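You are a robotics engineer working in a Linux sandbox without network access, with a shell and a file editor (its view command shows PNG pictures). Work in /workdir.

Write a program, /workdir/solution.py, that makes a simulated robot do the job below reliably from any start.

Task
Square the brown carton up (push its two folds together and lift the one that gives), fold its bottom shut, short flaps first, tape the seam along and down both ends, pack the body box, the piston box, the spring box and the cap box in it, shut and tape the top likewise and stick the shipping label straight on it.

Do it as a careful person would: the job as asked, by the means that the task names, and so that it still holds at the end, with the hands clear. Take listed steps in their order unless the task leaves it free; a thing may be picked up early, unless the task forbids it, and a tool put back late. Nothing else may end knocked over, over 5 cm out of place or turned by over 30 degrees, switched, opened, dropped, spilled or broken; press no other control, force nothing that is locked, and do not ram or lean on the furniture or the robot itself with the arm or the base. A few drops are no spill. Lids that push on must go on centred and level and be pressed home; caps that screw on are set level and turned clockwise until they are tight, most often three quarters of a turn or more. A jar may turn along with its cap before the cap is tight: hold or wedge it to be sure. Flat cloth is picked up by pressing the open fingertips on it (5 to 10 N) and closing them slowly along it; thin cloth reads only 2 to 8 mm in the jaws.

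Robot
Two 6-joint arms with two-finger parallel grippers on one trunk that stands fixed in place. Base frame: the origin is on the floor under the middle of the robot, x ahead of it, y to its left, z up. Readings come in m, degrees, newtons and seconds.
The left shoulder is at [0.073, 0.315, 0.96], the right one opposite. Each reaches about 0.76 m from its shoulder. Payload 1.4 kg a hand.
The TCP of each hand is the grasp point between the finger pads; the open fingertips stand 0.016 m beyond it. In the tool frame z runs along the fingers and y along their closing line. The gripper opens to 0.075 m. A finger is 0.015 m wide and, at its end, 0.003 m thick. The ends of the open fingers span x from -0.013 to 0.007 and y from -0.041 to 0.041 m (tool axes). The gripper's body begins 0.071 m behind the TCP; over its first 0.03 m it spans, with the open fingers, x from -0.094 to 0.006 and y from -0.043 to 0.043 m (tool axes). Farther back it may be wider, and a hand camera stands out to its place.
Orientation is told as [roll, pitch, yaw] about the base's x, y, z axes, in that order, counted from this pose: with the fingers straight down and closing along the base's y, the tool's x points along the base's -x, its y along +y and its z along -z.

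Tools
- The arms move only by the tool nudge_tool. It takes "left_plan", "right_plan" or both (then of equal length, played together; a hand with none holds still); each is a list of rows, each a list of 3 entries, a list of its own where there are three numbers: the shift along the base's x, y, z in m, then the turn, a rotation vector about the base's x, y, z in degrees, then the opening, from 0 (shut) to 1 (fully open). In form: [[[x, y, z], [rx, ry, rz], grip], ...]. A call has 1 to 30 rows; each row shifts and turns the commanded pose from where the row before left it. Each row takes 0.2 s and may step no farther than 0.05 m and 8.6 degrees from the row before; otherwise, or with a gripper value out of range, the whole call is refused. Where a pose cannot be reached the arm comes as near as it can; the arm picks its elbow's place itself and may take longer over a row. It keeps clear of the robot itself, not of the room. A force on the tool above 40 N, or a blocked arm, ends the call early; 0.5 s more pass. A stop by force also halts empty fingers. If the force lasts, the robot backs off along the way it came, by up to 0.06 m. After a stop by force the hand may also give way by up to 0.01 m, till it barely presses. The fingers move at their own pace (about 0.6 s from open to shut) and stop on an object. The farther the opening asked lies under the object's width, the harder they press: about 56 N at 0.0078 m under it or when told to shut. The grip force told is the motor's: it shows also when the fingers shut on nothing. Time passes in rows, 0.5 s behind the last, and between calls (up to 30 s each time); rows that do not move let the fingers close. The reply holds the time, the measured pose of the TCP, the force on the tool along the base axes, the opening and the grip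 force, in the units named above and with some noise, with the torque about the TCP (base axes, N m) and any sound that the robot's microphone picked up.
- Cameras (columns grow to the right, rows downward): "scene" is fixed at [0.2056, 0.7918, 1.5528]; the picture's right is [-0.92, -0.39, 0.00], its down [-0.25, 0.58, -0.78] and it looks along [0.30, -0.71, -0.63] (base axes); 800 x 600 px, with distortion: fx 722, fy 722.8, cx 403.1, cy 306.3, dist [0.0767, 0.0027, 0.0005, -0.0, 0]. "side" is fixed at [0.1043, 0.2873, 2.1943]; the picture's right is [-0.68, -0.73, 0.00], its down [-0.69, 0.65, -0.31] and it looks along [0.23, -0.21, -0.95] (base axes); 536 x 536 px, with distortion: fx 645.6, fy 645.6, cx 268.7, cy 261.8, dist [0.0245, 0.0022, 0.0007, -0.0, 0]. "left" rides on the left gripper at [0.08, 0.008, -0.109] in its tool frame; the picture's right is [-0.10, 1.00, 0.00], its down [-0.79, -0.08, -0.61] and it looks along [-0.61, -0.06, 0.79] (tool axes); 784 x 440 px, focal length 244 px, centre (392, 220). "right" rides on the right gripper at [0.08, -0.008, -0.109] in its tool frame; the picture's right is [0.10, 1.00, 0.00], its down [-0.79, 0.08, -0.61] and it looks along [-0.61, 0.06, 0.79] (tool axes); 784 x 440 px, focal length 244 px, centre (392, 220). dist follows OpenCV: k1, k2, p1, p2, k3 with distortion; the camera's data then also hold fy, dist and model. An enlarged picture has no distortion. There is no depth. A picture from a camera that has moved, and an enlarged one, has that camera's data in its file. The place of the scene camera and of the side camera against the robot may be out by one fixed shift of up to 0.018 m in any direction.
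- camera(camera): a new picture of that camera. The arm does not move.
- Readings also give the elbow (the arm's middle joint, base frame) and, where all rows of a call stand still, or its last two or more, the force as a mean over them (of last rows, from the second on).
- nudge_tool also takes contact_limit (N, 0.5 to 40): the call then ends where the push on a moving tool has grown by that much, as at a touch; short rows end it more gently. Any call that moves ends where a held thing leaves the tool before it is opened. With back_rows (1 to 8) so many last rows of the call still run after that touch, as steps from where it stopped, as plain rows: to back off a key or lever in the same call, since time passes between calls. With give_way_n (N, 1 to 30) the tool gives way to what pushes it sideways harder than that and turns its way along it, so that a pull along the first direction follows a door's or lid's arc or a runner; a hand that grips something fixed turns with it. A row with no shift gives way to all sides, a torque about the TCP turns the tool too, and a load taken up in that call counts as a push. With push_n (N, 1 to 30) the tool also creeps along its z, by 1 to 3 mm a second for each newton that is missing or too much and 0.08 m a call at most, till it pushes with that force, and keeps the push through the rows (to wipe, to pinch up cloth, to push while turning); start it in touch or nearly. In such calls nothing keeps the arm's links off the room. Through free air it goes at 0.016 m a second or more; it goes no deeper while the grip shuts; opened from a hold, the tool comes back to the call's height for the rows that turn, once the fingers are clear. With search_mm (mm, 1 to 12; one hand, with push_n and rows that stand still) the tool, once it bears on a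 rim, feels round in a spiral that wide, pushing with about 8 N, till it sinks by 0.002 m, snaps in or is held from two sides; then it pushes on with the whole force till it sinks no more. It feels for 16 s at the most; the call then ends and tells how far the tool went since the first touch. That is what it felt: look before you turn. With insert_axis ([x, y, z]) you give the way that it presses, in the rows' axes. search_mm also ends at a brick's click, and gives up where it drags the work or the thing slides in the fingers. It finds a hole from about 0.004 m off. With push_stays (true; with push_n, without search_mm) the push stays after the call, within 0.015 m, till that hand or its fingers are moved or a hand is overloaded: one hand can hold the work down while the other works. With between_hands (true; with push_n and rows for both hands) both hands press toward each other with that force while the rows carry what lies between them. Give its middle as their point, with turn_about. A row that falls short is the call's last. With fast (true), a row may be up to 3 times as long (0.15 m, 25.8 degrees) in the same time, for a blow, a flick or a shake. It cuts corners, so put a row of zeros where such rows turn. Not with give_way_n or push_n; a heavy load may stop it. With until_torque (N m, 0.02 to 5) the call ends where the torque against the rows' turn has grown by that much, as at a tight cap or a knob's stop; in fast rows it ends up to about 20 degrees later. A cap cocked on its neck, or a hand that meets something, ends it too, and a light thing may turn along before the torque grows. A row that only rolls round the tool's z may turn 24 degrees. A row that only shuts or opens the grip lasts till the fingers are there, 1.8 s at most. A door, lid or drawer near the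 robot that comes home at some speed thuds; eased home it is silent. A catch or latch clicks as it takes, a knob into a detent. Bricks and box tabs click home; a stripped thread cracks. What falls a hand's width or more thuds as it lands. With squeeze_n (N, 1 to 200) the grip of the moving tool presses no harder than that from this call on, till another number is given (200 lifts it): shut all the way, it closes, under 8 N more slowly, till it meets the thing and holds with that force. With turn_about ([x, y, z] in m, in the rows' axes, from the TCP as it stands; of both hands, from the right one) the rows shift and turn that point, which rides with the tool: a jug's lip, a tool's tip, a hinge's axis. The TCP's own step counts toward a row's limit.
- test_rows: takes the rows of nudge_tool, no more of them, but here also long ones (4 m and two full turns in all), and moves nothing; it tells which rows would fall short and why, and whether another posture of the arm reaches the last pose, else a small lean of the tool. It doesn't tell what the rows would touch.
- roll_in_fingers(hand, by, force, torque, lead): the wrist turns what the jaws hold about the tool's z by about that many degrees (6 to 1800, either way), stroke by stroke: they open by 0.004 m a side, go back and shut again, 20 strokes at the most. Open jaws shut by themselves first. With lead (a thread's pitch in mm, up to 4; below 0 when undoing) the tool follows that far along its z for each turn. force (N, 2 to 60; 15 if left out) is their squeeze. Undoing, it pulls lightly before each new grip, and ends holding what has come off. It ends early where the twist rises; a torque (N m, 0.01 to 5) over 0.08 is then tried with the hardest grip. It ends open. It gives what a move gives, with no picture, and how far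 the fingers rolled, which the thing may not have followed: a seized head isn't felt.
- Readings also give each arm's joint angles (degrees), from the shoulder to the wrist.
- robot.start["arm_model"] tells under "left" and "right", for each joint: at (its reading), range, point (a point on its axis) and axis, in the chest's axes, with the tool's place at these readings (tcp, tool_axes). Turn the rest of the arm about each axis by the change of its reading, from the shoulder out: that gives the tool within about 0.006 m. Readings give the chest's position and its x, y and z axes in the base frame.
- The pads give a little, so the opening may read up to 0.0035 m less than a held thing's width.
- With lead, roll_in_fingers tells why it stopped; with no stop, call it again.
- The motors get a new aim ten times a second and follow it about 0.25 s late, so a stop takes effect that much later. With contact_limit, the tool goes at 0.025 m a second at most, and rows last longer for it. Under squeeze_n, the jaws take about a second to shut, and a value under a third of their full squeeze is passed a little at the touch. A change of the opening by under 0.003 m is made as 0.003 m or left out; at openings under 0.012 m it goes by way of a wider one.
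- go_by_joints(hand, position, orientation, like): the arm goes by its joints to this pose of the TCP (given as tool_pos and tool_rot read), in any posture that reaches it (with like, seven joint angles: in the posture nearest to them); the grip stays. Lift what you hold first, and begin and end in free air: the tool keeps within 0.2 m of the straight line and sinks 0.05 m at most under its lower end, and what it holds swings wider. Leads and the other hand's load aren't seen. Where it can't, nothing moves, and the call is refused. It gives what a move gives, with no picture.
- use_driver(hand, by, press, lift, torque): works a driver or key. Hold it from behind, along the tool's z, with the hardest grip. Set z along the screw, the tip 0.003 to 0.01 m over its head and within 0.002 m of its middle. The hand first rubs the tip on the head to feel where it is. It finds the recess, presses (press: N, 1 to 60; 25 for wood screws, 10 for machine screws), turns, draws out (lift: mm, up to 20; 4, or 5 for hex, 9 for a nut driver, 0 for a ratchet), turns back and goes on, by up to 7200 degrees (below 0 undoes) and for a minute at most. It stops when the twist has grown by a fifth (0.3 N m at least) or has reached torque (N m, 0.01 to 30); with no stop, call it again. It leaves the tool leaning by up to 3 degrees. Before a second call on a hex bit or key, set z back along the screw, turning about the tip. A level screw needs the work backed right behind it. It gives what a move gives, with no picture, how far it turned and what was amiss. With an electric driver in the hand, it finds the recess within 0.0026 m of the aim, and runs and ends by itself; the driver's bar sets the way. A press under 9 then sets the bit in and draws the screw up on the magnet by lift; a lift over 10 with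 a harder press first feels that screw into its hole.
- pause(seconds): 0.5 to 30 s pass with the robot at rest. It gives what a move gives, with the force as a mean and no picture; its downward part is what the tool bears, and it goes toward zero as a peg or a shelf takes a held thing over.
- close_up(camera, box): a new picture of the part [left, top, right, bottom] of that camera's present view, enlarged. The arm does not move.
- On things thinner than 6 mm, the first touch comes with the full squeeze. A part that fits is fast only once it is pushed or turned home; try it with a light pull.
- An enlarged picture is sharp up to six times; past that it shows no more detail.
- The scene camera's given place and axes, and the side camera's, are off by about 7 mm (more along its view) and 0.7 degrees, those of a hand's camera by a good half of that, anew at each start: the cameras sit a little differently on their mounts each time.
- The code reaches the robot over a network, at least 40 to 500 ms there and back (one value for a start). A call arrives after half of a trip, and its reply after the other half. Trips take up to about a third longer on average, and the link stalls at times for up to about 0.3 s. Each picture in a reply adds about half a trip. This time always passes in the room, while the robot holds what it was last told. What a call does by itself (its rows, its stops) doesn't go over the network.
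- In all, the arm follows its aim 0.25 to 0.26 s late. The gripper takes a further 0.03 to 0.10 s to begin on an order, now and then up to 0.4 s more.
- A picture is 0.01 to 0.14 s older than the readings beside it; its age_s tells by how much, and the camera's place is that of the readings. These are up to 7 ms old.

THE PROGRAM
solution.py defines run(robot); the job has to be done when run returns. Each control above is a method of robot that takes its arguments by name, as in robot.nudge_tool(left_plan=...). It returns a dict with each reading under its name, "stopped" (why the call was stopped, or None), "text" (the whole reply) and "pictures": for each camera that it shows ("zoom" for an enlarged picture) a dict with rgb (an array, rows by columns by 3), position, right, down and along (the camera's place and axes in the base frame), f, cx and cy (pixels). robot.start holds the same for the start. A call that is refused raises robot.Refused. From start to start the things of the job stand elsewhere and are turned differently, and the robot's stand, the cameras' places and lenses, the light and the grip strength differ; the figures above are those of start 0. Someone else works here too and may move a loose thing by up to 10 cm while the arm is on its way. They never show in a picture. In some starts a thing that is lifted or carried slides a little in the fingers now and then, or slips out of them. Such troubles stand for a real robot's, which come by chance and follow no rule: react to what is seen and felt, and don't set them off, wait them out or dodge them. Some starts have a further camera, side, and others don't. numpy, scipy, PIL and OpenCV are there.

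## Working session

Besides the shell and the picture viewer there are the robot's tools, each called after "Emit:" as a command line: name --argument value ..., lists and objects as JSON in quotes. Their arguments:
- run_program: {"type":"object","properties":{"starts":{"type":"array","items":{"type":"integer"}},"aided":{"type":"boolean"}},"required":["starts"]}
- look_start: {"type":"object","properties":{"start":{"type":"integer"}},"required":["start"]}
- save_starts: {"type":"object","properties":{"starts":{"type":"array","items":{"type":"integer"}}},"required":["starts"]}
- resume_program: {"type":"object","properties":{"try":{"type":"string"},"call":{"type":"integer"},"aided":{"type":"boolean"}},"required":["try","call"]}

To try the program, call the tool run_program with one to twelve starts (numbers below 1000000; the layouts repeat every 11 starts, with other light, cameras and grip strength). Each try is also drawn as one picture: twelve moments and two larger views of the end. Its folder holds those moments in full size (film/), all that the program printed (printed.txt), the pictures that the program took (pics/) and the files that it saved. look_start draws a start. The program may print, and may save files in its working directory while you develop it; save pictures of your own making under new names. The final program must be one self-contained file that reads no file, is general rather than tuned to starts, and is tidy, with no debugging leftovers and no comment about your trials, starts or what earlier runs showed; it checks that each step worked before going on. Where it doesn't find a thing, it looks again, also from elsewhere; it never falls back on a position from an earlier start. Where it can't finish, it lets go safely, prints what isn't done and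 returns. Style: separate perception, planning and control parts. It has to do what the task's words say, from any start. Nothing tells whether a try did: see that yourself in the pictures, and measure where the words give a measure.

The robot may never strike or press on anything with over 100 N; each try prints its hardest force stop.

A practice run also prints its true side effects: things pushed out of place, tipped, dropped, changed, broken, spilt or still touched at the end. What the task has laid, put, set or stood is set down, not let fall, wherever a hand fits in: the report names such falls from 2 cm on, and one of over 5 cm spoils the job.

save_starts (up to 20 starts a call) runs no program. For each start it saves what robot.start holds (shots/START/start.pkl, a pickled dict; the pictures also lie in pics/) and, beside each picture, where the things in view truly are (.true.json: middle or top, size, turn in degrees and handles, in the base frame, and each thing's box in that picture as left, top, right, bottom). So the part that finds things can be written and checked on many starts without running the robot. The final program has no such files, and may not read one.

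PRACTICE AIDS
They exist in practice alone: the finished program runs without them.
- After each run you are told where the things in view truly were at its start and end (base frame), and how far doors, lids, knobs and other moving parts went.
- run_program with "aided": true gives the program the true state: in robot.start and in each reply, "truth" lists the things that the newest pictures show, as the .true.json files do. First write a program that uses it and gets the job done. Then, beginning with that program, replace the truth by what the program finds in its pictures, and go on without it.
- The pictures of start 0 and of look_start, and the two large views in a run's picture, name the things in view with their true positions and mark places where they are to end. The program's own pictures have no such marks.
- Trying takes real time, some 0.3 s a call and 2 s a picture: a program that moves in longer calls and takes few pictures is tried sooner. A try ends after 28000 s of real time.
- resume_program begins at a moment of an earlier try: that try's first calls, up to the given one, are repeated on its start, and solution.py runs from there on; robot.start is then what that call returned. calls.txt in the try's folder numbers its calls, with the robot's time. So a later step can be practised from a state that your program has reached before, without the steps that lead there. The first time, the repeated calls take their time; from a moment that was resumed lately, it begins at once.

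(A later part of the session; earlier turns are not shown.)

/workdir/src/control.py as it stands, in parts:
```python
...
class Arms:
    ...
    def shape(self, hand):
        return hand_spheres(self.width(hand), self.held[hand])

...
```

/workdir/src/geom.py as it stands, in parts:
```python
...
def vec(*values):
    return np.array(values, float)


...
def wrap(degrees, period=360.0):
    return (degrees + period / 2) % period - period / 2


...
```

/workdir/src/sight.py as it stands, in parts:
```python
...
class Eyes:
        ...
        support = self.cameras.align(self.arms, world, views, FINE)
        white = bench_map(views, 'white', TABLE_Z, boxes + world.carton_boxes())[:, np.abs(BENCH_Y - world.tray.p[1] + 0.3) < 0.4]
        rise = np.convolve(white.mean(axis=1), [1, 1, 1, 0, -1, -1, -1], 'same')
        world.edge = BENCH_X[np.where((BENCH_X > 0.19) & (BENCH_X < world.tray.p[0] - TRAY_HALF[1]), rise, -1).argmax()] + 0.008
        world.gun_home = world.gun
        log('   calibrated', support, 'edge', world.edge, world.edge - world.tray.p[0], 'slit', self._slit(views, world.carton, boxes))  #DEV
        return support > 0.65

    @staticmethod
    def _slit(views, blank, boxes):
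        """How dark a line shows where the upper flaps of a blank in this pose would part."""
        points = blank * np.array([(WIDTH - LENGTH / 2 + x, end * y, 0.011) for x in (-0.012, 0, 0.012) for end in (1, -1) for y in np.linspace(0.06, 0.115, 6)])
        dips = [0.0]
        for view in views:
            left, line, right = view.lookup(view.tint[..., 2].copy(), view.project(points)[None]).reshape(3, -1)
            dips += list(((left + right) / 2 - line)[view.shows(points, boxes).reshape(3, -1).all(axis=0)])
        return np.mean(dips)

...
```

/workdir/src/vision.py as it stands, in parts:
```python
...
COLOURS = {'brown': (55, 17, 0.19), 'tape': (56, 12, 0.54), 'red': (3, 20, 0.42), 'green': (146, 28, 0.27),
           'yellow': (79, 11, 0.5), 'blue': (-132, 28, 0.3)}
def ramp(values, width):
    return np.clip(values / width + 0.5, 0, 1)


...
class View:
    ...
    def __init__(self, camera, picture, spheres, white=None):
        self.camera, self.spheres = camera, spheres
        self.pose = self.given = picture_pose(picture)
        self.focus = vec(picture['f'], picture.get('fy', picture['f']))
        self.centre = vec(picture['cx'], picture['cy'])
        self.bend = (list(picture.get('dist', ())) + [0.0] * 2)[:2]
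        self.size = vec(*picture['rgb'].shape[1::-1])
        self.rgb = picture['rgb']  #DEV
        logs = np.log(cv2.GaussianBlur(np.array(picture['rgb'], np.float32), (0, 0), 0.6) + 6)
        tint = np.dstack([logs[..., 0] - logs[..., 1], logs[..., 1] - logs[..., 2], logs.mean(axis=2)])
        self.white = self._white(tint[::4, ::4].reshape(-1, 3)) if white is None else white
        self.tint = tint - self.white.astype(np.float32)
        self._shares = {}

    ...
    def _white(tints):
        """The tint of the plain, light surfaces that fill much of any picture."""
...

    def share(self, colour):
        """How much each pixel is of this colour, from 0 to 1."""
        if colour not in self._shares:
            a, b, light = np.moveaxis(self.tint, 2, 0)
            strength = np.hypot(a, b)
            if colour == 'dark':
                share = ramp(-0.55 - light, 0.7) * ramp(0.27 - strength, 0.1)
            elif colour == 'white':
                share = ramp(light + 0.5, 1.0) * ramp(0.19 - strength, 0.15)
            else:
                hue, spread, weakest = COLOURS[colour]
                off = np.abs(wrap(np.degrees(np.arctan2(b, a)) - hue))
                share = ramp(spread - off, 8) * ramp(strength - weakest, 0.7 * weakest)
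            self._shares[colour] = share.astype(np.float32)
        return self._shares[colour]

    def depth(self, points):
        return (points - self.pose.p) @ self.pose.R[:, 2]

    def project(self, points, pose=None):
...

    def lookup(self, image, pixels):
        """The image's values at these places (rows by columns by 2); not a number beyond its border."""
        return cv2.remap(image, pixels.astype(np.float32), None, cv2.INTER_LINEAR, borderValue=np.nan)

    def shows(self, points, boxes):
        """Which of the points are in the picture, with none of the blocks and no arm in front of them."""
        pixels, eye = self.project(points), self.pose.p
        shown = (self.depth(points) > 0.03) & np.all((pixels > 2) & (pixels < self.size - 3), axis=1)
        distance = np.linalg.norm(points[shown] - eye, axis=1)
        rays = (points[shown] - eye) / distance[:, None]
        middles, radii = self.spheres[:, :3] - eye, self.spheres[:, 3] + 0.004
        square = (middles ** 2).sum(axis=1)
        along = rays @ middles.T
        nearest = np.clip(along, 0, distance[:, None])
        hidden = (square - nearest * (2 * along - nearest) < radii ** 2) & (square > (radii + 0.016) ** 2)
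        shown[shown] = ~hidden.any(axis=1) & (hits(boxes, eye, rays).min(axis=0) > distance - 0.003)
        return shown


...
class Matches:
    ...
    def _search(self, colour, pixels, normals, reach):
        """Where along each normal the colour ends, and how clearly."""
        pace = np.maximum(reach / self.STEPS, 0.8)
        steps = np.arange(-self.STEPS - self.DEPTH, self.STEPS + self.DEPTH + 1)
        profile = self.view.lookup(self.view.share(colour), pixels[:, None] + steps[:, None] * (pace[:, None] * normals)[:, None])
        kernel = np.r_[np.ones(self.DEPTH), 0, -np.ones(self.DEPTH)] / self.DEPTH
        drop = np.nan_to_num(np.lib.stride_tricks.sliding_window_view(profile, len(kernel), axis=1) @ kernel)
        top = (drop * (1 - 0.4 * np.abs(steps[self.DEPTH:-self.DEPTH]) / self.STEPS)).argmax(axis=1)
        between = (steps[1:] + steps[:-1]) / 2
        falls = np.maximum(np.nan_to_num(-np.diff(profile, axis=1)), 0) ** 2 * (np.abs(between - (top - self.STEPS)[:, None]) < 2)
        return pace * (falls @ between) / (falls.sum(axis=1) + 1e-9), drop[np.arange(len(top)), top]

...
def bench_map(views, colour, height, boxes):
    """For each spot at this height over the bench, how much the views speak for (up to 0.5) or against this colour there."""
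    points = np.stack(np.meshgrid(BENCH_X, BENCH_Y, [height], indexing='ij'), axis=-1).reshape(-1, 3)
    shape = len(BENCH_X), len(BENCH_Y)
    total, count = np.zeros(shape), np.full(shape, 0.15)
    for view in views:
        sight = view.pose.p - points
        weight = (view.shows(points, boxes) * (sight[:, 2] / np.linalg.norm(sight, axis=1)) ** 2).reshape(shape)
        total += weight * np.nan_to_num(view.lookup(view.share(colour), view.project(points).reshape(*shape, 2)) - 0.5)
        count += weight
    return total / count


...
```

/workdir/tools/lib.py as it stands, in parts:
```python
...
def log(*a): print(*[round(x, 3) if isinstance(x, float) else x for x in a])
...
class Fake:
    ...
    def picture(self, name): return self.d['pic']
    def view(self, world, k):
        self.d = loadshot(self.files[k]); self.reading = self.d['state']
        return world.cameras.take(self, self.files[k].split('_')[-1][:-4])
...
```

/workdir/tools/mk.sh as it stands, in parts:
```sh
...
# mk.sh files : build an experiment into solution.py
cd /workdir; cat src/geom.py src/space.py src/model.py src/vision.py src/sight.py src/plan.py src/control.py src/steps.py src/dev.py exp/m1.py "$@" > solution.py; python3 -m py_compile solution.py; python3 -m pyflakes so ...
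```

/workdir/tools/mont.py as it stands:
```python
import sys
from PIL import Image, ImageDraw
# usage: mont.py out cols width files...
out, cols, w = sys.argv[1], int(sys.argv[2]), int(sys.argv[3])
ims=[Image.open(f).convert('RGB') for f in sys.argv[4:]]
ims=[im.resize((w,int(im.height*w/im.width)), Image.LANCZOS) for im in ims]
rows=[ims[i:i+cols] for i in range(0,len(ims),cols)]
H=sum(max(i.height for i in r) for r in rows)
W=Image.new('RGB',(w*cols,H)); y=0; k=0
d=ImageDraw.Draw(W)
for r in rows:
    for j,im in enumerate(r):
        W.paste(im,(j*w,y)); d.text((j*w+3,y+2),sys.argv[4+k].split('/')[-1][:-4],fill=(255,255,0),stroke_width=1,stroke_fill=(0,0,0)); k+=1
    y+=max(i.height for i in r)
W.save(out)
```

```bash
cd /workdir && mkdir -p old/v68 && cp src/*.py old/v68/ && python3 - <<'E'
import re
p='src/vision.py'; s=open(p).read()
a=s.index("        self.size = vec(*picture['rgb']"); b=s.index("    @staticmethod\n    def _white")
s=s[:a]+'''        self.rgb, self.size = np.array(picture['rgb'], np.uint8), vec(*picture['rgb'].shape[1::-1])
        self.white = self._white(self._tint()[::4, ::4].reshape(-1, 3)) if white is None else white
        self._shares = {}

    def _tint(self):
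        logs = np.log(cv2.GaussianBlur(self.rgb.astype(np.float32), (0, 0), 0.6) + 6)
        return np.dstack([logs[..., 0] - logs[..., 1], logs[..., 1] - logs[..., 2], logs.mean(axis=2)])

'''+s[b:]
a=s.index("    def share(self, colour):"); b=s.index("    def depth(self, points)")
s=s[:a]+'''    def _share(self, colour):
        """How much each pixel is of this colour, or how light it is, from 0 to 255."""
        if colour not in self._shares:
            a, b, light = np.moveaxis(self._tint() - self.white.astype(np.float32), 2, 0)
            strength = np.hypot(a, b)
            if colour == 'light':
                share = ramp(light + 0.8, 2.5)
            elif colour == 'dark':
                share = ramp(-0.55 - light, 0.7) * ramp(0.27 - strength, 0.1)
            elif colour == 'white':
                share = ramp(light + 0.5, 1.0) * ramp(0.19 - strength, 0.15)
            else:
                hue, spread, weakest = COLOURS[colour]
                off = np.abs(wrap(np.degrees(np.arctan2(b, a)) - hue))
                share = ramp(spread - off, 8) * ramp(strength - weakest, 0.7 * weakest)
            self._shares[colour] = np.round(255 * share).astype(np.uint8)
        return self._shares[colour]

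'''+s[b:]
a=s.index("    def lookup(self, image"); b=s.index("    def shows(self")
s=s[:a]+'''    def share(self, colour, pixels):
        """How much the picture is of this colour at these places (rows by columns by 2), from 0 to 1; not a number beyond its border."""
        shares = cv2.remap(self._share(colour), pixels.astype(np.float32), None, cv2.INTER_LINEAR) / 255
        return np.where(np.all((pixels >= 0) & (pixels <= self.size - 1), axis=2), shares, np.nan)

'''+s[b:]
s=s.replace("self.view.lookup(self.view.share(colour), pixels[:, None]","self.view.share(colour, pixels[:, None]")
s=s.replace("view.lookup(view.share(colour), view.project(points).reshape(*shape, 2))","view.share(colour, view.project(points).reshape(*shape, 2))")
open(p,'w').write(s)
p='src/sight.py'; s=open(p).read()
s=s.replace("view.lookup(view.tint[..., 2].copy(), view.project(points)[None])","view.share('light', view.project(points)[None])")
open(p,'w').write(s)
E
grep -n "lookup\|\.tint\|\.share(" src/*.py tools/*.py; cat tmp/a.py; cat tools/lib.py; cat tools/t.sh tools/mk.sh
```

```text
src/sight.py:136:            left, line, right = view.share('light', view.project(points)[None]).reshape(3, -1)
src/vision.py:183:        profile = self.view.share(colour, pixels[:, None] + steps[:, None] * (pace[:, None] * normals)[:, None])
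src/vision.py:235:        total += weight * np.nan_to_num(view.share(colour, view.project(points).reshape(*shape, 2)) - 0.5)
exec(open('/workdir/tools/lib.py').read())
def log(*a):
    if a[0]=='   search': M[a[1]]=a[-1]
    else: print(*[round(x, 3) if isinstance(x, float) else x for x in a])
def judge(e,name,views,states,fits): F.append('%s %s'%(name[:4],'/'.join('%.2f'%f[0] for f in fits)))
for n in map(int, sys.argv[1:]):
    A = Fake(f'runs/067_start{n}', n); W = World(); E=Eyes(A,W); t0=time.time(); M={}; F=[]
    views = [A.view(E, k) for k in range(4)]
    miss=E.discover(views)
    print(n,miss,' '.join('%s %.2f [%s]'%(k[:4],M[k],perr(p,A.true(k),360 if k in ('gun','label') else 180)) for k,p in W.things().items()).replace('  ',' ').replace('  ',' '),round(time.time()-t0))
    if miss: continue
    views += [A.view(E, k) for k in range(4,32)]
    E.calibrate(views)
    for k in W.things(): E.follow(k,views=views[:4])
    print('   ',' '.join('%s [%s]'%(f,perr(p,A.true(k),360 if k in ('gun','label','carton') else 180)) for f,(k,p) in zip(F,W.things().items())).replace('  ',' ').replace('  ',' '),round(time.time()-t0))
import pickle, json, glob, sys, os, time
def log(*a): print(*[round(x, 3) if isinstance(x, float) else x for x in a])
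DRY = False; _N=[0]; FRESH={}
exec(''.join(open('/workdir/src/%s.py' % n).read() for n in ('geom', 'space', 'model', 'vision', 'sight', 'plan')))
np.set_printoptions(precision=3, suppress=True, linewidth=170)
def loadshot(f):
    d = pickle.load(open(f[:-4] + '.pkl', 'rb')); d['pic']['rgb'] = cv2.imread(f)[:, :, ::-1]; return d
def truths(n):
    T = {}
    for k in [k for k in range(20) if k % 11 == n % 11]:
        for f in glob.glob(f'/workdir/shots/{k}/pics/*.true.json'):
            for t in json.load(open(f))['things']: T[t['name'].replace('brown carton ', '')] = t
    return T
NAMES = {'carton': 'brown carton', 'gun': 'red tape gun', 'label': 'shipping label', 'tray': 'grey goods tray', **{k: k for k in GOODS}}
class Fake:
    """Arms that replay saved shots."""
    def __init__(self, folder, n):
        self.files = sorted(glob.glob(folder + '/v*.png')); self.offset = {h: np.zeros(9) for h in SIDE}
        self.robot = self; self.start = pickle.load(open(f'/workdir/shots/{n}/start.pkl', 'rb')); self.reading = self.start
        self.T = loadshot(self.files[-1])['truth']
    def joints(self, h): return true_joints(h, Pose(self.reading[h + '_tool_pos'], from_rpy(self.reading[h + '_tool_rot'])), self.offset[h])
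    def pose(self, h): return forward(h, self.joints(h))
    def spheres(self, h): return arm_spheres(h, self.joints(h), hand_spheres(self.reading[h + '_width']))
    def picture(self, name): return self.d['pic']
    def view(self, world, k):
        self.d = loadshot(self.files[k]); self.reading = self.d['state']
        return world.cameras.take(self, self.files[k].split('_')[-1][:-4])
    def true(self, name): t = self.T[NAMES[name]]; return Pose(t['centre'], rot(Z, t['yaw']))
def perr(a, b, period=360):
    return '%5.1f %5.1f %5.1f' % (*(1000 * (a.p - b.p)[:2]), wrap(heading(a.R[:, 0]) - heading(b.R[:, 0]), period))
def drawm(m, frames, im=None, k=2):
    im = cv2.resize(np.ascontiguousarray(m.view.rgb), None, fx=k, fy=k, interpolation=cv2.INTER_CUBIC) if im is None else im
    e = m.misses(frames)
    for p, t, x in zip(m.view.project(m.points(*frames)), m.targets, e):
        a, b = (tuple(int(v) for v in (u + 0.5) * k) for u in (p, t))
        cv2.line(im, a, b, (0, 255, 0) if abs(x) < 2 else (255, 0, 255), 1); cv2.circle(im, a, 1, (0, 255, 0) if abs(x) < 2 else (255, 0, 255), -1)
    return im
def draw(view, parts, im=None, col=(255, 0, 255)):
    im = view.rgb.copy() if im is None else im
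    for box, c in parts:
        if c:
            P = box.frame * rims(box, view.pose.p, 0.004)[0]
            for u, v in view.project(P[(P - view.pose.p) @ view.pose.R[:, 2] > 0.03]):
                if 0 <= u < im.shape[1] - 1 and 0 <= v < im.shape[0] - 1: im[int(v + .5), int(u + .5)] = col
    return im
def sheet(ims, cols, w, out='/workdir/tmp/m.png'):
    h = max(int(i.shape[0] * w / i.shape[1]) for i in ims)
    ims = [cv2.resize(np.ascontiguousarray(i), (w, int(i.shape[0] * w / i.shape[1])), interpolation=cv2.INTER_AREA) for i in ims]
    ims = [np.pad(i, ((0, h - i.shape[0]), (0, 0), (0, 0))) for i in ims]; ims += [ims[0] * 0] * (-len(ims) % cols)
    cv2.imwrite(out, np.vstack([np.hstack(ims[i:i + cols]) for i in range(0, len(ims), cols)])[:, :, ::-1])
#!/bin/bash
# t.sh run start from to : log lines between calls
awk -v a=$3 -v b=${4:-99999} '{ if ($1 ~ /^[0-9]+$/) n=$1; if (n>=a && n<=b) print }' /workdir/runs/$1_start$2/log.txt | sed 's/  */ /g; s/from prior/pr/; s/checkpoint//; s/\[ /[/g; s/-0 /0 /g; s/0\.0 0\.0/0 0/g' | cut -c1-${CUT:-170}
#!/bin/bash
# mk.sh files : build an experiment into solution.py
cd /workdir; cat src/geom.py src/space.py src/model.py src/vision.py src/sight.py src/plan.py src/control.py src/steps.py src/dev.py exp/m1.py "$@" > solution.py; python3 -m py_compile solution.py; python3 -m pyflakes solution.py 2>/dev/null | head
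```

```bash
cd /workdir && tools/t.sh 068 27 385 600 | grep -v "^[0-9]* \(travel\|settle\|move\)" | cut -c1-210 | head -90
```

```text
386 carry_by t892 R 469 50 958 e 0 2 1/0 0 0 F -1 0 0 w41
387 set_grip t894 R 470 51 958 e 0 3 1/0 0 0 F 0 0 0 w3
 flap grip 0.003
389 carry_by t903 R 422 -47 922 e 0 0 -1/0 0 0 F 1 1 0 w3
390 carry_by t905 R 420 -50 894 e -3 -3 2/-1 1 0 F 1 -1 5 w3
391 set_grip t908 R 420 -50 894 e -3 -3 2/-1 1 0 F 0 0 0 w41
392 carry_by t910 R 399 -43 938 e 1 0 1/0 0 0 F 1 0 0 w41
393 withdraw t912 R 386 -40 959 e 0 0 1/0 0 0 F 0 1 1 w41
 see 397 carton 0.92 (siscleri) at [0.434 0.056 0.792] h75 pr [-6. -4.] 0.5 open 89/90 ERR 0.1 0.1 1.1 | 0.1 0.1 -0.1
==  placed call 397
 cpu 17.693
398 pack_all t920 R 300 -359 1032 e 0 1 2/0 -1 0 F 1 0 1 w41
 plan pack piston box (1, 1) [-0.028 20.57 0.05 0.031 14. -5.402 3.48 -0.002 0.04 -0.851 0.342 -1.671] 0.405
 plan goods turn piston box [-0.038 0.038 95. -0.002 -4.926] 0.601
399 <lambda> t926 L 434 349 827 e 2 0 -1/0 0 0 F -2 1 0 w75
 see 404 piston box 0.91 (siscleri) at [0.431 0.348 0.762] h87 pr [1. -2.] 0.1 tilt 0 ERR 0.6 -0.2 0.0 | 0 0 -0.1
405 take_goo t933 L 434 350 776 e 1 2 -2/0 0 0 F -1 1 1 w68
409 take_goo t940 L 434 348 780 e 1 1 2/0 0 0 F 0 0 0 w46
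410 take_goo t942 L 433 348 833 e 0 0 0/0 0 0 F 0 -1 -2 w46
411 pack t948 L 453 356 787 e 0 -1 1/0 0 0 F 1 -1 -1 w46
412 leave_go t950 L 451 355 779 e -2 -1 2/0 0 0 F 0 0 3 w46
413 leave_go t951 L 450 356 777 e -3 -1 -0/0 0 0 F 1 -1 1 w68
414 pack t953 L 455 357 829 e 2 0 1/0 0 0 F 0 0 -1 w68
 see 418 piston box 0.89 (siscleri) at [0.452 0.351 0.762] h-177 pr [-1. -3.] 0.3 tilt 0 ERR -0.0 3.3 0.0 | 0 0 0.4
420 <lambda> t966 L 456 326 826 e 2 3 -2/0 0 0 F -2 0 -1 w68
 see 424 piston box 0.95 (siscleri) at [0.452 0.349 0.762] h-177 pr [-1. -3.] 0.4 tilt 0 ERR -0.8 0.7 0.0 | 0 0 0.7
425 take_goo t972 L 454 322 776 e 1 2 -2/0 1 0 F 1 0 0 w68
428 take_goo t977 L 453 322 779 e -1 1 1/0 0 0 F 0 0 0 w46
429 take_goo t980 L 454 322 833 e 0 1 0/0 0 0 F 0 0 -1 w46
431 pack t991 L 457 63 1013 e 6 -4 25/-4 -3 0 F -4 2 6 w46
432 pack t993 L 479 49 989 e 27 -8 40/-5 -8 0 F 1 1 6 w46
436 pack t1002 L 475 5 871 e 23 -21 69/-4 -8 -1 F -10 3 32 w47
440 leave_go t1008 L 495 30 856 e 43 4 66/-1 -11 2 F -8 6 30 w47
441 leave_go t1010 L 502 28 856 e 50 2 66/-2 -12 2 F -8 6 28 w55
442 pack t1013 L 447 69 924 e -5 13 -25/3 3 1 F 0 -1 -1 w55
 see 446 piston box 0.00/0.00/0.00/0.01 (siscleri) at [0.532 0.043 0.765] h140 pr [81. 43.] 29.0 tilt 90 ERR -0.7 -25.9 -26.0 | 0 0 -4.6 !!
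 see 450 carton 0.38/0.83/0.83/0.39 (siscleri) at [0.445 0.02 0.792] h56 pr [11. -36.] 19.3 open 89/90 ft=80/2 ERR -0.6 -1.3 1.6 | -0.0 0.2 0.2
 plan pack body box (1, -1) [-0.027 15.28 0.054 0.031 -6.486 -6. -5.589 0.025 0.011 -11.402 -9.565 1.545] -0.323
 plan goods turn body box [0.003 0.075 86.389 0. -30.311] 0.991
451 <lambda> t1033 L 432 440 829 e 2 2 1/0 0 0 F 1 0 -1 w68
 see 455 body box 0.76 (siscleri) at [0.431 0.436 0.762] h92 pr [1. -2.] 0.4 tilt 0 ERR 0.7 0.1 0.0 | 0 0 -0.6
456 take_goo t1039 L 432 436 776 e 1 1 -2/0 0 0 F 0 0 0 w68
459 take_goo t1044 L 431 436 778 e 0 0 0/0 0 0 F 0 0 0 w46
460 take_goo t1046 L 433 437 834 e 2 1 1/0 0 0 F 1 0 -2 w46
461 pack t1051 L 416 395 786 e 0 0 -0/0 0 0 F 0 0 0 w46
462 leave_go t1053 L 416 395 778 e -1 0 1/0 0 0 F 0 0 2 w46
463 leave_go t1055 L 414 395 775 e -2 0 -2/0 0 0 F 0 0 0 w68
464 pack t1057 L 416 396 829 e 0 1 1/0 -1 0 F 1 0 0 w68
 see 468 body box 0.85 (siscleri) at [0.416 0.397 0.762] h178 pr [0. 2.] 0.0 tilt 0 ERR 0.0 3.8 0.0 | 0 0 0.2
469 <lambda> t1063 L 418 425 826 e 1 1 -2/0 0 0 F 0 -1 0 w68
 see 473 body box 0.90 (siscleri) at [0.415 0.395 0.762] h178 pr [-2. -2.] 0.1 tilt 0 ERR -1.6 1.3 0.0 | 0 0 0.2
474 take_goo t1069 L 416 423 776 e 1 1 -2/0 0 0 F -1 0 0 w68
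477 take_goo t1075 L 415 421 776 e -1 0 -2/0 0 0 F 2 1 -1 w46
478 take_goo t1077 L 417 421 835 e 2 0 2/0 0 0 F 0 0 -1 w46
479 pack t1085 L 431 28 984 e 2 2 -2/0 0 0 F -2 1 -2 w46
480 pack t1087 L 424 22 946 e 1 0 -1/-1 0 0 F -1 1 0 w46
481 pack t1091 L 411 8 806 e 4 -3 5/-2 0 1 F -1 1 3 w46
 !! body 481 pack left -0.0
 !! body 482 settle left -0.0
 !! body 483 settle left -0.0
 !! body 484 settle left -0.0
485 leave_go t1097 L 410 7 801 e 4 -3 13/0 -1 0 F 0 0 9 w46
 !! body 485 leave_goods left -0.011
486 leave_go t1099 L 414 5 801 e 7 -6 12/-1 -2 -1 F 0 1 10 w55
 !! body 486 leave_goods left -0.011
487 pack t1102 L 420 25 934 e -3 3 -12/2 1 0 F 2 0 1 w55
 !! body 487 pack left -0.0
 see 491 body box 0.67 (siscleri) at [0.395 -0.002 0.765] h142 pr [6. 5.] 1.3 tilt 0 ERR -0.0 -0.8 1.0 | 0 0 0.4
 see 495 carton 0.22/0.78/0.78/0.39 (siscleri) at [0.406 0.052 0.792] h47 pr [-39. 31.] 8.7 open 89/90 ft=78/3 ERR -0.7 -0.6 1.9 | 0.4 0.3 0.7
 plan pack cap box (-1, 1) [-0.006 23.328 0.055 0.031 -14. -6. -6. -0.037 0.01 -1.165 0.476 0.735] -1.057
 plan goods turn cap box [-0.005 0.054 95. -0.001 -24.494] 0.99
496 <lambda> t1120 L 551 348 822 e -2 -1 -6/-1 1 0 F -1 -1 0 w68
 see 500 cap box 0.89 (siscleri) at [0.553 0.35 0.762] h93 pr [0. 1.] 0.7 tilt 0 ERR 0.5 1.7 0.0 | 0 0 -0.1
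501 take_goo t1126 L 554 351 777 e 0 1 -1/0 0 0 F 0 0 1 w68
502 take_goo t1129 L 553 352 774 e -1 2 -4/0 0 0 F -1 0 0 w46
503 take_goo t1131 L 555 353 832 e 2 3 -1/0 0 0 F 1 0 0 w46
504 pack t1136 L 437 390 786 e 1 3 -0/0 0 0 F 0 0 -2 w46
506 leave_go t1139 L 437 389 776 e 0 1 -1/0 0 0 F 0 1 3 w46
507 leave_go t1141 L 436 390 775 e 0 2 -2/0 0 0 F 0 -1 1 w68
508 pack t1143 L 439 390 827 e 2 2 -1/0 0 0 F -1 0 0 w68
 see 512 cap box 0.91 (siscleri) at [0.437 0.39 0.762] h-172 pr [0. 3.] 0.2 tilt 0 ERR -0.4 2.6 0.0 | 0 0 -0.6
514 <lambda> t1158 L 438 386 827 e 1 2 -1/0 1 0 F -1 0 1 w68
 see 518 cap box 0.96 (siscleri) at [0.436 0.389 0.762] h-173 pr [-1. -1.] 0.2 tilt 0 ERR -1.1 1.3 0.0 | 0 0 -0.8
519 take_goo t1164 L 438 385 777 e 1 2 -1/0 1 0 F 0 0 1 w68
523 take_goo t1171 L 438 382 778 e 1 -1 -0/0 0 0 F 1 0 0 w47
524 take_goo t1173 L 438 382 832 e 1 -1 -1/0 0 0 F 0 1 -2 w47
525 pack t1178 L 426 83 986 e 2 1 -0/0 0 0 F 2 -1 -1 w46
526 pack t1180 L 434 78 947 e 1 -1 -0/0 0 0 F 0 -1 0 w46
527 pack t1184 L 496 64 862 e 36 -7 61/0 -12 2 F -5 -1 12 w47
531 leave_go t1190 L 481 63 812 e 20 -8 23/-2 -6 1 F -2 -1 11 w46
```

```bash
cd /workdir && CUT=260 tools/t.sh 068 27 428 443; ls runs/068_start27 runs/068_start27/film; sed -n 428,433p runs/068_start27/calls.txt | cut -c1-400; cat runs/068_start27/printed.txt | head
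```

```text
428 take_goo t977 L 453 322 779 e -1 1 1/0 0 0 F 0 0 0 w46
429 take_goo t980 L 454 322 833 e 0 1 0/0 0 0 F 0 0 -1 w46
431 pack t991 L 457 63 1013 e 6 -4 25/-4 -3 0 F -4 2 6 w46
432 pack t993 L 479 49 989 e 27 -8 40/-5 -8 0 F 1 1 6 w46
433 settle t995 L 463 45 954 e 12 -11 6/-2 -4 -1 F 0 -1 4 w46
434 settle t996 L 456 49 951 e 4 -7 3/-1 -1 -1 F -2 0 3 w46
435 settle t997 L 456 50 952 e 5 -6 4/-2 -2 0 F -1 -1 2 w46
436 pack t1002 L 475 5 871 e 23 -21 69/-4 -8 -1 F -10 3 32 w47
437 settle t1003 L 477 5 872 e 24 -21 70/-4 -8 -1 F -10 2 31 w47
438 settle t1005 L 479 10 870 e 27 -16 68/-4 -8 0 F -11 3 30 w47
439 settle t1006 L 488 27 863 e 36 1 61/-2 -9 1 F -7 6 26 w47
440 leave_go t1008 L 495 30 856 e 43 4 66/-1 -11 2 F -8 6 30 w47
441 leave_go t1010 L 502 28 856 e 50 2 66/-2 -12 2 F -8 6 28 w55
442 pack t1013 L 447 69 924 e -5 13 -25/3 3 1 F 0 -1 -1 w55
 see 446 piston box 0.00/0.00/0.00/0.01 (siscleri) at [0.532 0.043 0.765] h140 pr [81. 43.] 29.0 tilt 90 ERR -0.7 -25.9 -26.0 | 0 0 -4.6 !!
 see 450 carton 0.38/0.83/0.83/0.39 (siscleri) at [0.445 0.02 0.792] h56 pr [11. -36.] 19.3 open 89/90 ft=80/2 ERR -0.6 -1.3 1.6 | -0.0 0.2 0.2
 plan pack body box (1, -1) [-0.027 15.28 0.054 0.031 -6.486 -6. -5.589 0.025 0.011 -11.402 -9.565 1.545] -0.323
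 plan goods turn body box [0.003 0.075 86.389 0. -30.311] 0.991
runs/068_start27:
calls.txt
cp_blank.pkl
cp_bottom.pkl
cp_gun.pkl
cp_long-1.pkl
cp_over.pkl
cp_packed.pkl
cp_placed.pkl
cp_short-1.pkl
cp_square.pkl
cp_survey.pkl
cp_turned-1.pkl
cp_up.pkl
film
film.png
log.txt
pics
printed.txt
see_0064.pkl
see_0080.pkl
see_0086.pkl
see_0099.pkl
see_0103.pkl
see_0109.pkl
see_0116.pkl
see_0122.pkl
see_0129.pkl
see_0134.pkl
see_0155.pkl
see_0159.pkl
see_0165.pkl
see_0171.pkl
see_0178.pkl
see_0192.pkl
see_0197.pkl
see_0230.pkl
see_0236.pkl
see_0249.pkl
see_0255.pkl
see_0272.pkl
see_0285.pkl
see_0290.pkl
see_0305.pkl
see_0310.pkl
see_0353.pkl
see_0356.pkl
see_0362.pkl
see_0378.pkl
see_0385.pkl
see_0397.pkl
see_0404.pkl
see_0418.pkl
see_0424.pkl
see_0446.pkl
see_0450.pkl
see_0455.pkl
see_0468.pkl
see_0473.pkl
see_0491.pkl
see_0495.pkl
see_0500.pkl
see_0512.pkl
see_0518.pkl
see_0537.pkl
see_0541.pkl
see_0546.pkl
see_0559.pkl
see_0565.pkl
see_0585.pkl
see_0589.pkl
see_0594.pkl
solution.py
z356.pkl
z356.png

runs/068_start27/film:
00_0s.png
01_112s.png
02_258s.png
03_470s.png
04_598s.png
05_808s.png
06_929s.png
07_1065s.png
08_1122s.png
09_1202s.png
10_1258s.png
11_1359s.png
428 977.4 s nudge_tool
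429 979.5 s nudge_tool
430 987.6 s nudge_tool
431 991.1 s nudge_tool
432 993.2 s nudge_tool
433 994.6 s nudge_tool
```

```bash
cd /workdir && cat src/space.py | sed -n 1,190p
```

```text
# ---------------------------------------------------------------------------
# Planning: room for the arms
# ---------------------------------------------------------------------------

TABLE_Z = 0.74
FULL_OPENING = 0.075
FINGERTIP = vec(0, 0, 0.016)

# Spheres (x, y, z in the tool's axes, radius) that stand for one shut finger and for the rest of the hand.
FINGER_SPHERES = np.array([
    [0.0005, 0.001, 0.010, 0.006], [-0.005, 0.001, -0.002, 0.010], [-0.007, 0.003, -0.023, 0.013], [-0.027, 0.003, -0.025, 0.010],
    [-0.008, 0.011, -0.052, 0.015], [-0.040, 0.010, -0.046, 0.014], [-0.063, 0.012, -0.056, 0.013], [-0.084, 0.013, -0.063, 0.012]])
PALM_SPHERES = np.array([
    [-0.012, 0.026, -0.078, 0.020], [-0.012, -0.026, -0.078, 0.020], [-0.076, 0.026, -0.078, 0.020],
    [-0.076, -0.026, -0.078, 0.020], [-0.046, 0, -0.098, 0.042], [-0.044, 0, -0.135, 0.034],
    [0.010, 0, -0.123, 0.012], [0.048, 0, -0.123, 0.012], [0.087, 0, -0.121, 0.023]])
LINK_SHARES = np.array([(1 - s) * np.eye(4)[i] + s * np.eye(4)[i + 1]
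                        for i, n in enumerate((5, 6, 2)) for s in np.linspace(0, 1, n + 1)[1:]])
LINKS = len(LINK_SHARES) + 1
FINGERS = slice(LINKS + len(PALM_SPHERES), LINKS + len(PALM_SPHERES) + 2 * len(FINGER_SPHERES))
KNUCKLES = FINGERS.start + np.flatnonzero(np.tile(FINGER_SPHERES[:, 2] < -0.02, 2))


class Box:
    """A block in the room: its middle and axes, and its half sizes."""

    def __init__(self, frame, half):
        self.frame, self.half = frame, np.array(half, float)

    def moved(self, pose):
        return Box(pose * self.frame, self.half)

    def corners(self):
        return self.frame * (self.half * np.array([(x, y, z) for x in (-1, 1) for y in (-1, 1) for z in (-1, 1)]))


class Room:
    """A set of blocks to keep clear of."""

    def __init__(self, boxes, base=None):
        parts = [np.array(part) for part in zip(*[([box.frame.p], box.frame.R, [box.half]) for box in boxes])]
        if base is not None:
            parts = [np.concatenate(pair) for pair in zip(parts, (base.middles, base.axes, base.halves))]
        self.middles, self.axes, self.halves = parts

    def plus(self, boxes):
        return Room(boxes, self)

    def gap(self, spheres):
        """Least gap between the spheres and the blocks."""
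        over = np.abs((spheres[:, :3] - self.middles) @ self.axes) - self.halves
        outside = np.sqrt((np.maximum(over, 0) ** 2).sum(axis=2)) + np.minimum(over.max(axis=2), 0)
        return (outside - spheres[:, 3]).min()


TABLE = Box(Pose((0.7, 0, TABLE_Z - 0.2)), (0.5, 1.2, 0.2))
TRUNK = [Box(Pose((0, 0, 0.70)), (0.13, 0.44, 0.225)), Box(Pose((-0.02, 0, 1.4)), (0.07, 0.07, 0.5))]


def hand_spheres(opening=0.0, held=None):
    """The hand at this opening (m), with the spheres of what it holds, in the tool's axes."""
    finger = FINGER_SPHERES + (0, opening / 2, 0, 0)
    return np.vstack([PALM_SPHERES, finger, finger * (1, -1, 1, 1)] + ([] if held is None else [held]))


SHUT_HAND, OPEN_HAND = hand_spheres(), hand_spheres(FULL_OPENING)


def arm_spheres(hand, q, shape=SHUT_HAND):
    """Spheres (x, y, z, radius) that stand for the arm and its hand at these joint angles."""
    tool, points, axes = chain(hand, q)
    spheres = np.empty((LINKS + len(shape), 4))
    spheres[:LINKS - 1, :3], spheres[:LINKS, 3] = LINK_SHARES @ points[1:5], 0.044
    spheres[LINKS - 1, :3] = points[4] + 0.048 * SIDE[hand] * axes[4]
    spheres[LINKS:, :3], spheres[LINKS:, 3] = tool * shape[:, :3], shape[:, 3]
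    return spheres


def clearance(a, b):
    """Least gap between two sets of spheres."""
    return (np.sqrt(((a[:, None, :3] - b[None, :, :3]) ** 2).sum(axis=2)) - a[:, None, 3] - b[None, :, 3]).min()


def ease(room, left=None, right=None, shapes=None, fingers=None, apart=0.035):
    """How freely the arms stand at these poses: 1 is ample, 0 is just enough.

    The fingers, which are meant to touch the work, are only kept clear of the room `fingers`."""
    marks, arms = [], []
    for hand, pose in (('left', left), ('right', right)):
        if pose is not None:
            q, margin = inverse(hand, pose)
            spheres = arm_spheres(hand, q, (shapes or {}).get(hand, SHUT_HAND))
            marks += [(margin - 4) / 14, (room.gap(spheres[7:FINGERS.start]) - 0.005) / 0.025,
                      (room.gap(spheres[KNUCKLES]) + 0.001) / 0.008]
            if len(spheres) > FINGERS.stop and fingers is not None:
                marks.append((fingers.gap(spheres[FINGERS.stop:]) - 0.005) / 0.02)
            if fingers is not None:
                marks.append(fingers.gap(spheres[FINGERS]) / 0.015)
            spheres[FINGERS, 3] -= 0.008
            arms.append(spheres)
    if len(arms) == 2:
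        marks.append((clearance(*arms) - apart) / 0.04)
    return blend(marks)


def blend(marks):
    """One mark for many: a little under the least of them."""
    marks = np.asarray(marks, float)
    return marks.min() - math.log(np.exp(8 * (marks.min() - marks)).sum()) / 8


def best(score, bounds, rounds=30, tries=2, enough=0.8):
    """The parameters within the bounds that score highest, by an evolution strategy, and their score."""
    low, high = np.array(bounds, float).T
    chance, count = np.random.default_rng(0), 12 + 3 * len(low)
    weights = np.log(count // 3 + 0.5) - np.log(np.arange(count // 3) + 1)
    weights /= weights.sum()
    top, top_mark = None, -np.inf
    for _ in range(tries):
        middle, spread = np.full(len(low), 0.5), np.eye(len(low)) * 0.09
        for k in range(rounds):
            trials = middle + chance.normal(size=(count * (1 if k else 3), len(low))) @ np.linalg.cholesky(spread).T
            trials = np.clip(trials, 0, 1)
            marks = np.array([score(*(low + trial * (high - low))) for trial in trials])
            order = np.argsort(-marks)[:len(weights)]
            if marks[order[0]] > top_mark:
                top, top_mark = trials[order[0]], marks[order[0]]
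            steps = trials[order] - middle
            middle, spread = middle + weights @ steps, 0.65 * spread + 0.35 * (steps.T * weights) @ steps
            if k > 4 and marks[order[0]] - marks[order[-1]] < 0.015:
                break
        if top_mark > enough:
            break
    return low + top * (high - low), top_mark


def standing_off(room, hand, pose, shift, shape=SHUT_HAND):
    """A free pose for the hand, as near as may be to this pose shifted."""
    def score(*values):
        free = ease(room, **{hand: nudged(pose.shifted(shift), values)}, shapes={hand: shape}, fingers=room)
        return blend([free, 0.5]) - 15 * np.linalg.norm(values[:3]) - 0.02 * np.linalg.norm(values[3:])

    values, mark = best(score, [(-0.025, 0.025)] * 3 + [(-15, 15)] * 3, 10, 1)
    return nudged(pose.shifted(shift), values if mark > score(*[0] * 6) else [0] * 6)


def sweep(stations, step=7.0):
    """Joint angles along straight lines between these, no farther apart than the step."""
    out = [stations[0]]
    for a, b in zip(stations, stations[1:]):
        n = max(1, math.ceil(np.abs((b - a) * (1.5, 1.5, 1.3, 1, 1, 0.7)).max() / step))
        out += [a + (b - a) * (i + 1) / n for i in range(n)]
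    return out


def route(hand, start, goal, room, shape, other):
    """Joint angles for a way through free air past the room and the other arm's spheres, and its least gap."""
    def gap(q):
        spheres = arm_spheres(hand, q, shape)
        return min(room.gap(spheres[7:]), clearance(spheres, other) - 0.025)

    ends = [inverse(hand, pose)[0] for pose in (start, goal)]
    slack = [max(0.0, 0.025 - gap(q)) for q in ends]

    def least(stations):
        way = sweep(stations)
        spare = [max(s * max(0.0, 1 - np.abs(q - end).max() / 14) for s, end in zip(slack, ends)) for q in way]
        return min(gap(q) + s for q, s in zip(way, spare))

    def detour(*p):
        vias = [inverse(hand, Pose(pose.p + p[i:i + 3], pose.toward(far, p[i + 3]).R))
                for pose, far, i in ((start, goal, 0), (goal, start, 4))]
        return [ends[0], vias[0][0], vias[1][0], ends[1]], min(vias[0][1], vias[1][1])

    def score(*p):
        stations, margin = detour(*p)
        if margin < -10:
            return margin / 14 - 5
        return blend([(margin - 4) / 8, least(stations) / 0.02, 1.4]) - 5e-4 * np.abs(np.diff(stations, axis=0)).sum()

    stations = ends
    if least(stations) < 0.02:
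        values, _ = best(score, [(-0.14, 0.1), (-0.16, 0.16), (-0.02, 0.2), (0, 0.5)] * 2, 8, 2, 0.4)
        if detour(*values)[1] > 2:
            stations = max(stations, detour(*values)[0], key=least)
    return sweep(stations), least(stations)
```

```bash
cd /workdir && ls runs/068_start27/pics | sed -n '/^42[0-4]\|^44[3-9]/p' | head -30; python3 mont.py tmp/m.png 3 600 runs/068_start27/film/06_929s.png runs/068_start27/film/07_1065s.png runs/068_start27/pics/443_*.png runs/068_start27/pics/444_*.png runs/068_start27/pics/445_*.png runs/068_start27/pics/423_*.png
```

```text
447_side.json
447_side.png
448_scene.json
448_scene.png
449_left.json
449_left.png
python3.13: can't open file '/workdir/mont.py': [Errno 2] No such file or directory
```

View /workdir/tmp/m.png

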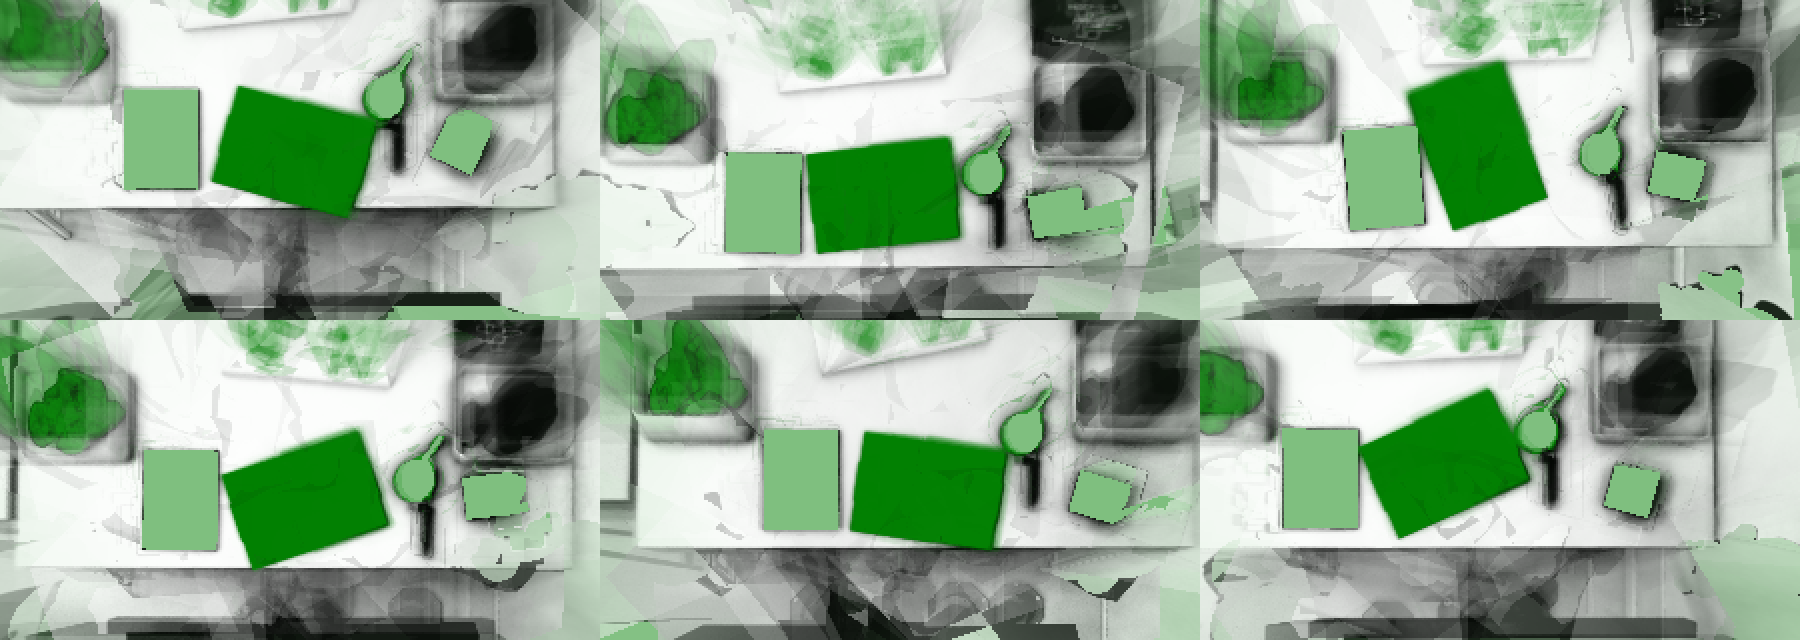

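```bash
cd /workdir && ls runs/068_start27/pics | wc -l; ls runs/068_start27/pics | head -4;  python3 tools/mont.py tmp/m.png 3 600 runs/068_start27/film/06_929s.png runs/068_start27/film/07_1065s.png runs/068_start27/pics/447_*.png runs/068_start27/pics/448_*.png runs/068_start27/pics/449_*.png runs/068_start27/pics/450_*.png
```

```text
464
000_left.json
000_left.png
000_right.json
000_right.png
```

View /workdir/tmp/m.png

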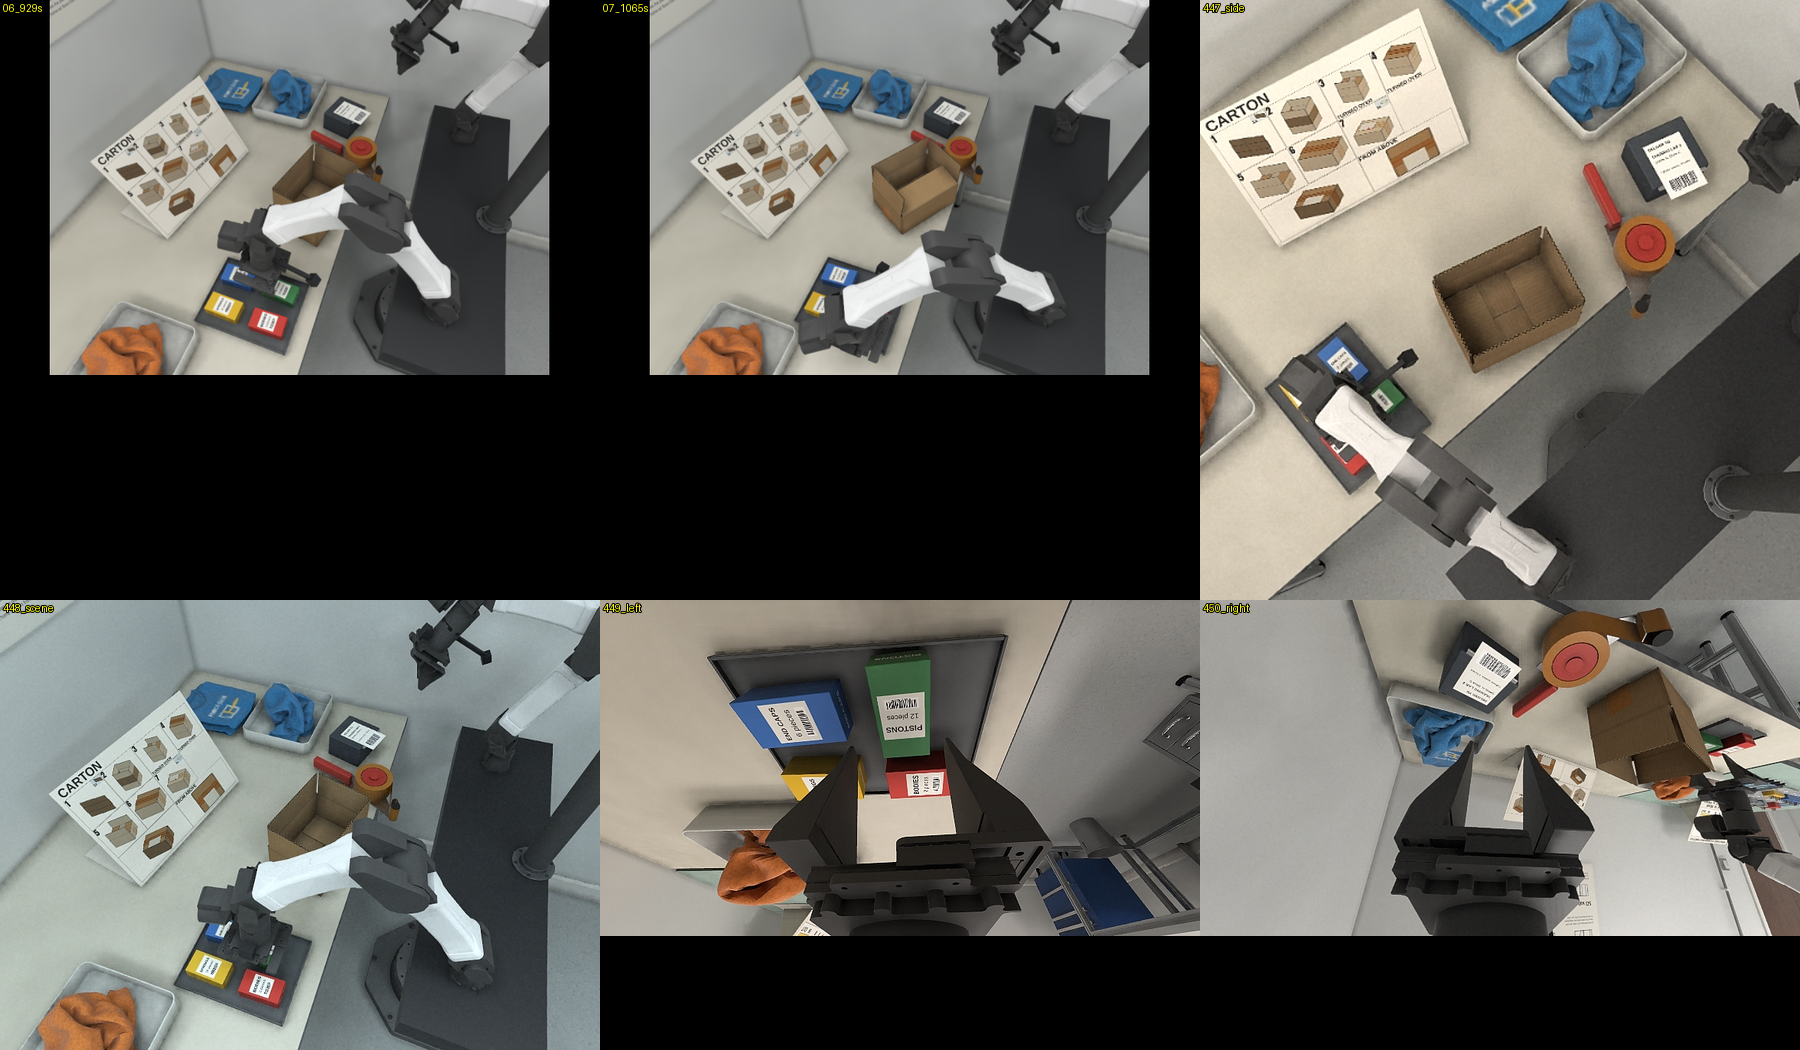

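```bash
cd /workdir && ls runs/068_start27/pics | grep png | awk -F_ '$1>450 && $1<490' | tr '\n' ' '; python3 tools/mont.py tmp/m.png 2 700 $(ls runs/068_start27/pics/*.png | awk -F'[/_]' '$5>450' | head -4)
```

```text
453_side.png 454_scene.png 455_left.png 456_right.png 475_side.png 476_scene.png 477_left.png 478_right.png 479_side.png 480_scene.png 481_left.png 482_right.png 484_side.png 485_scene.png 486_left.png 487_right.png 
```

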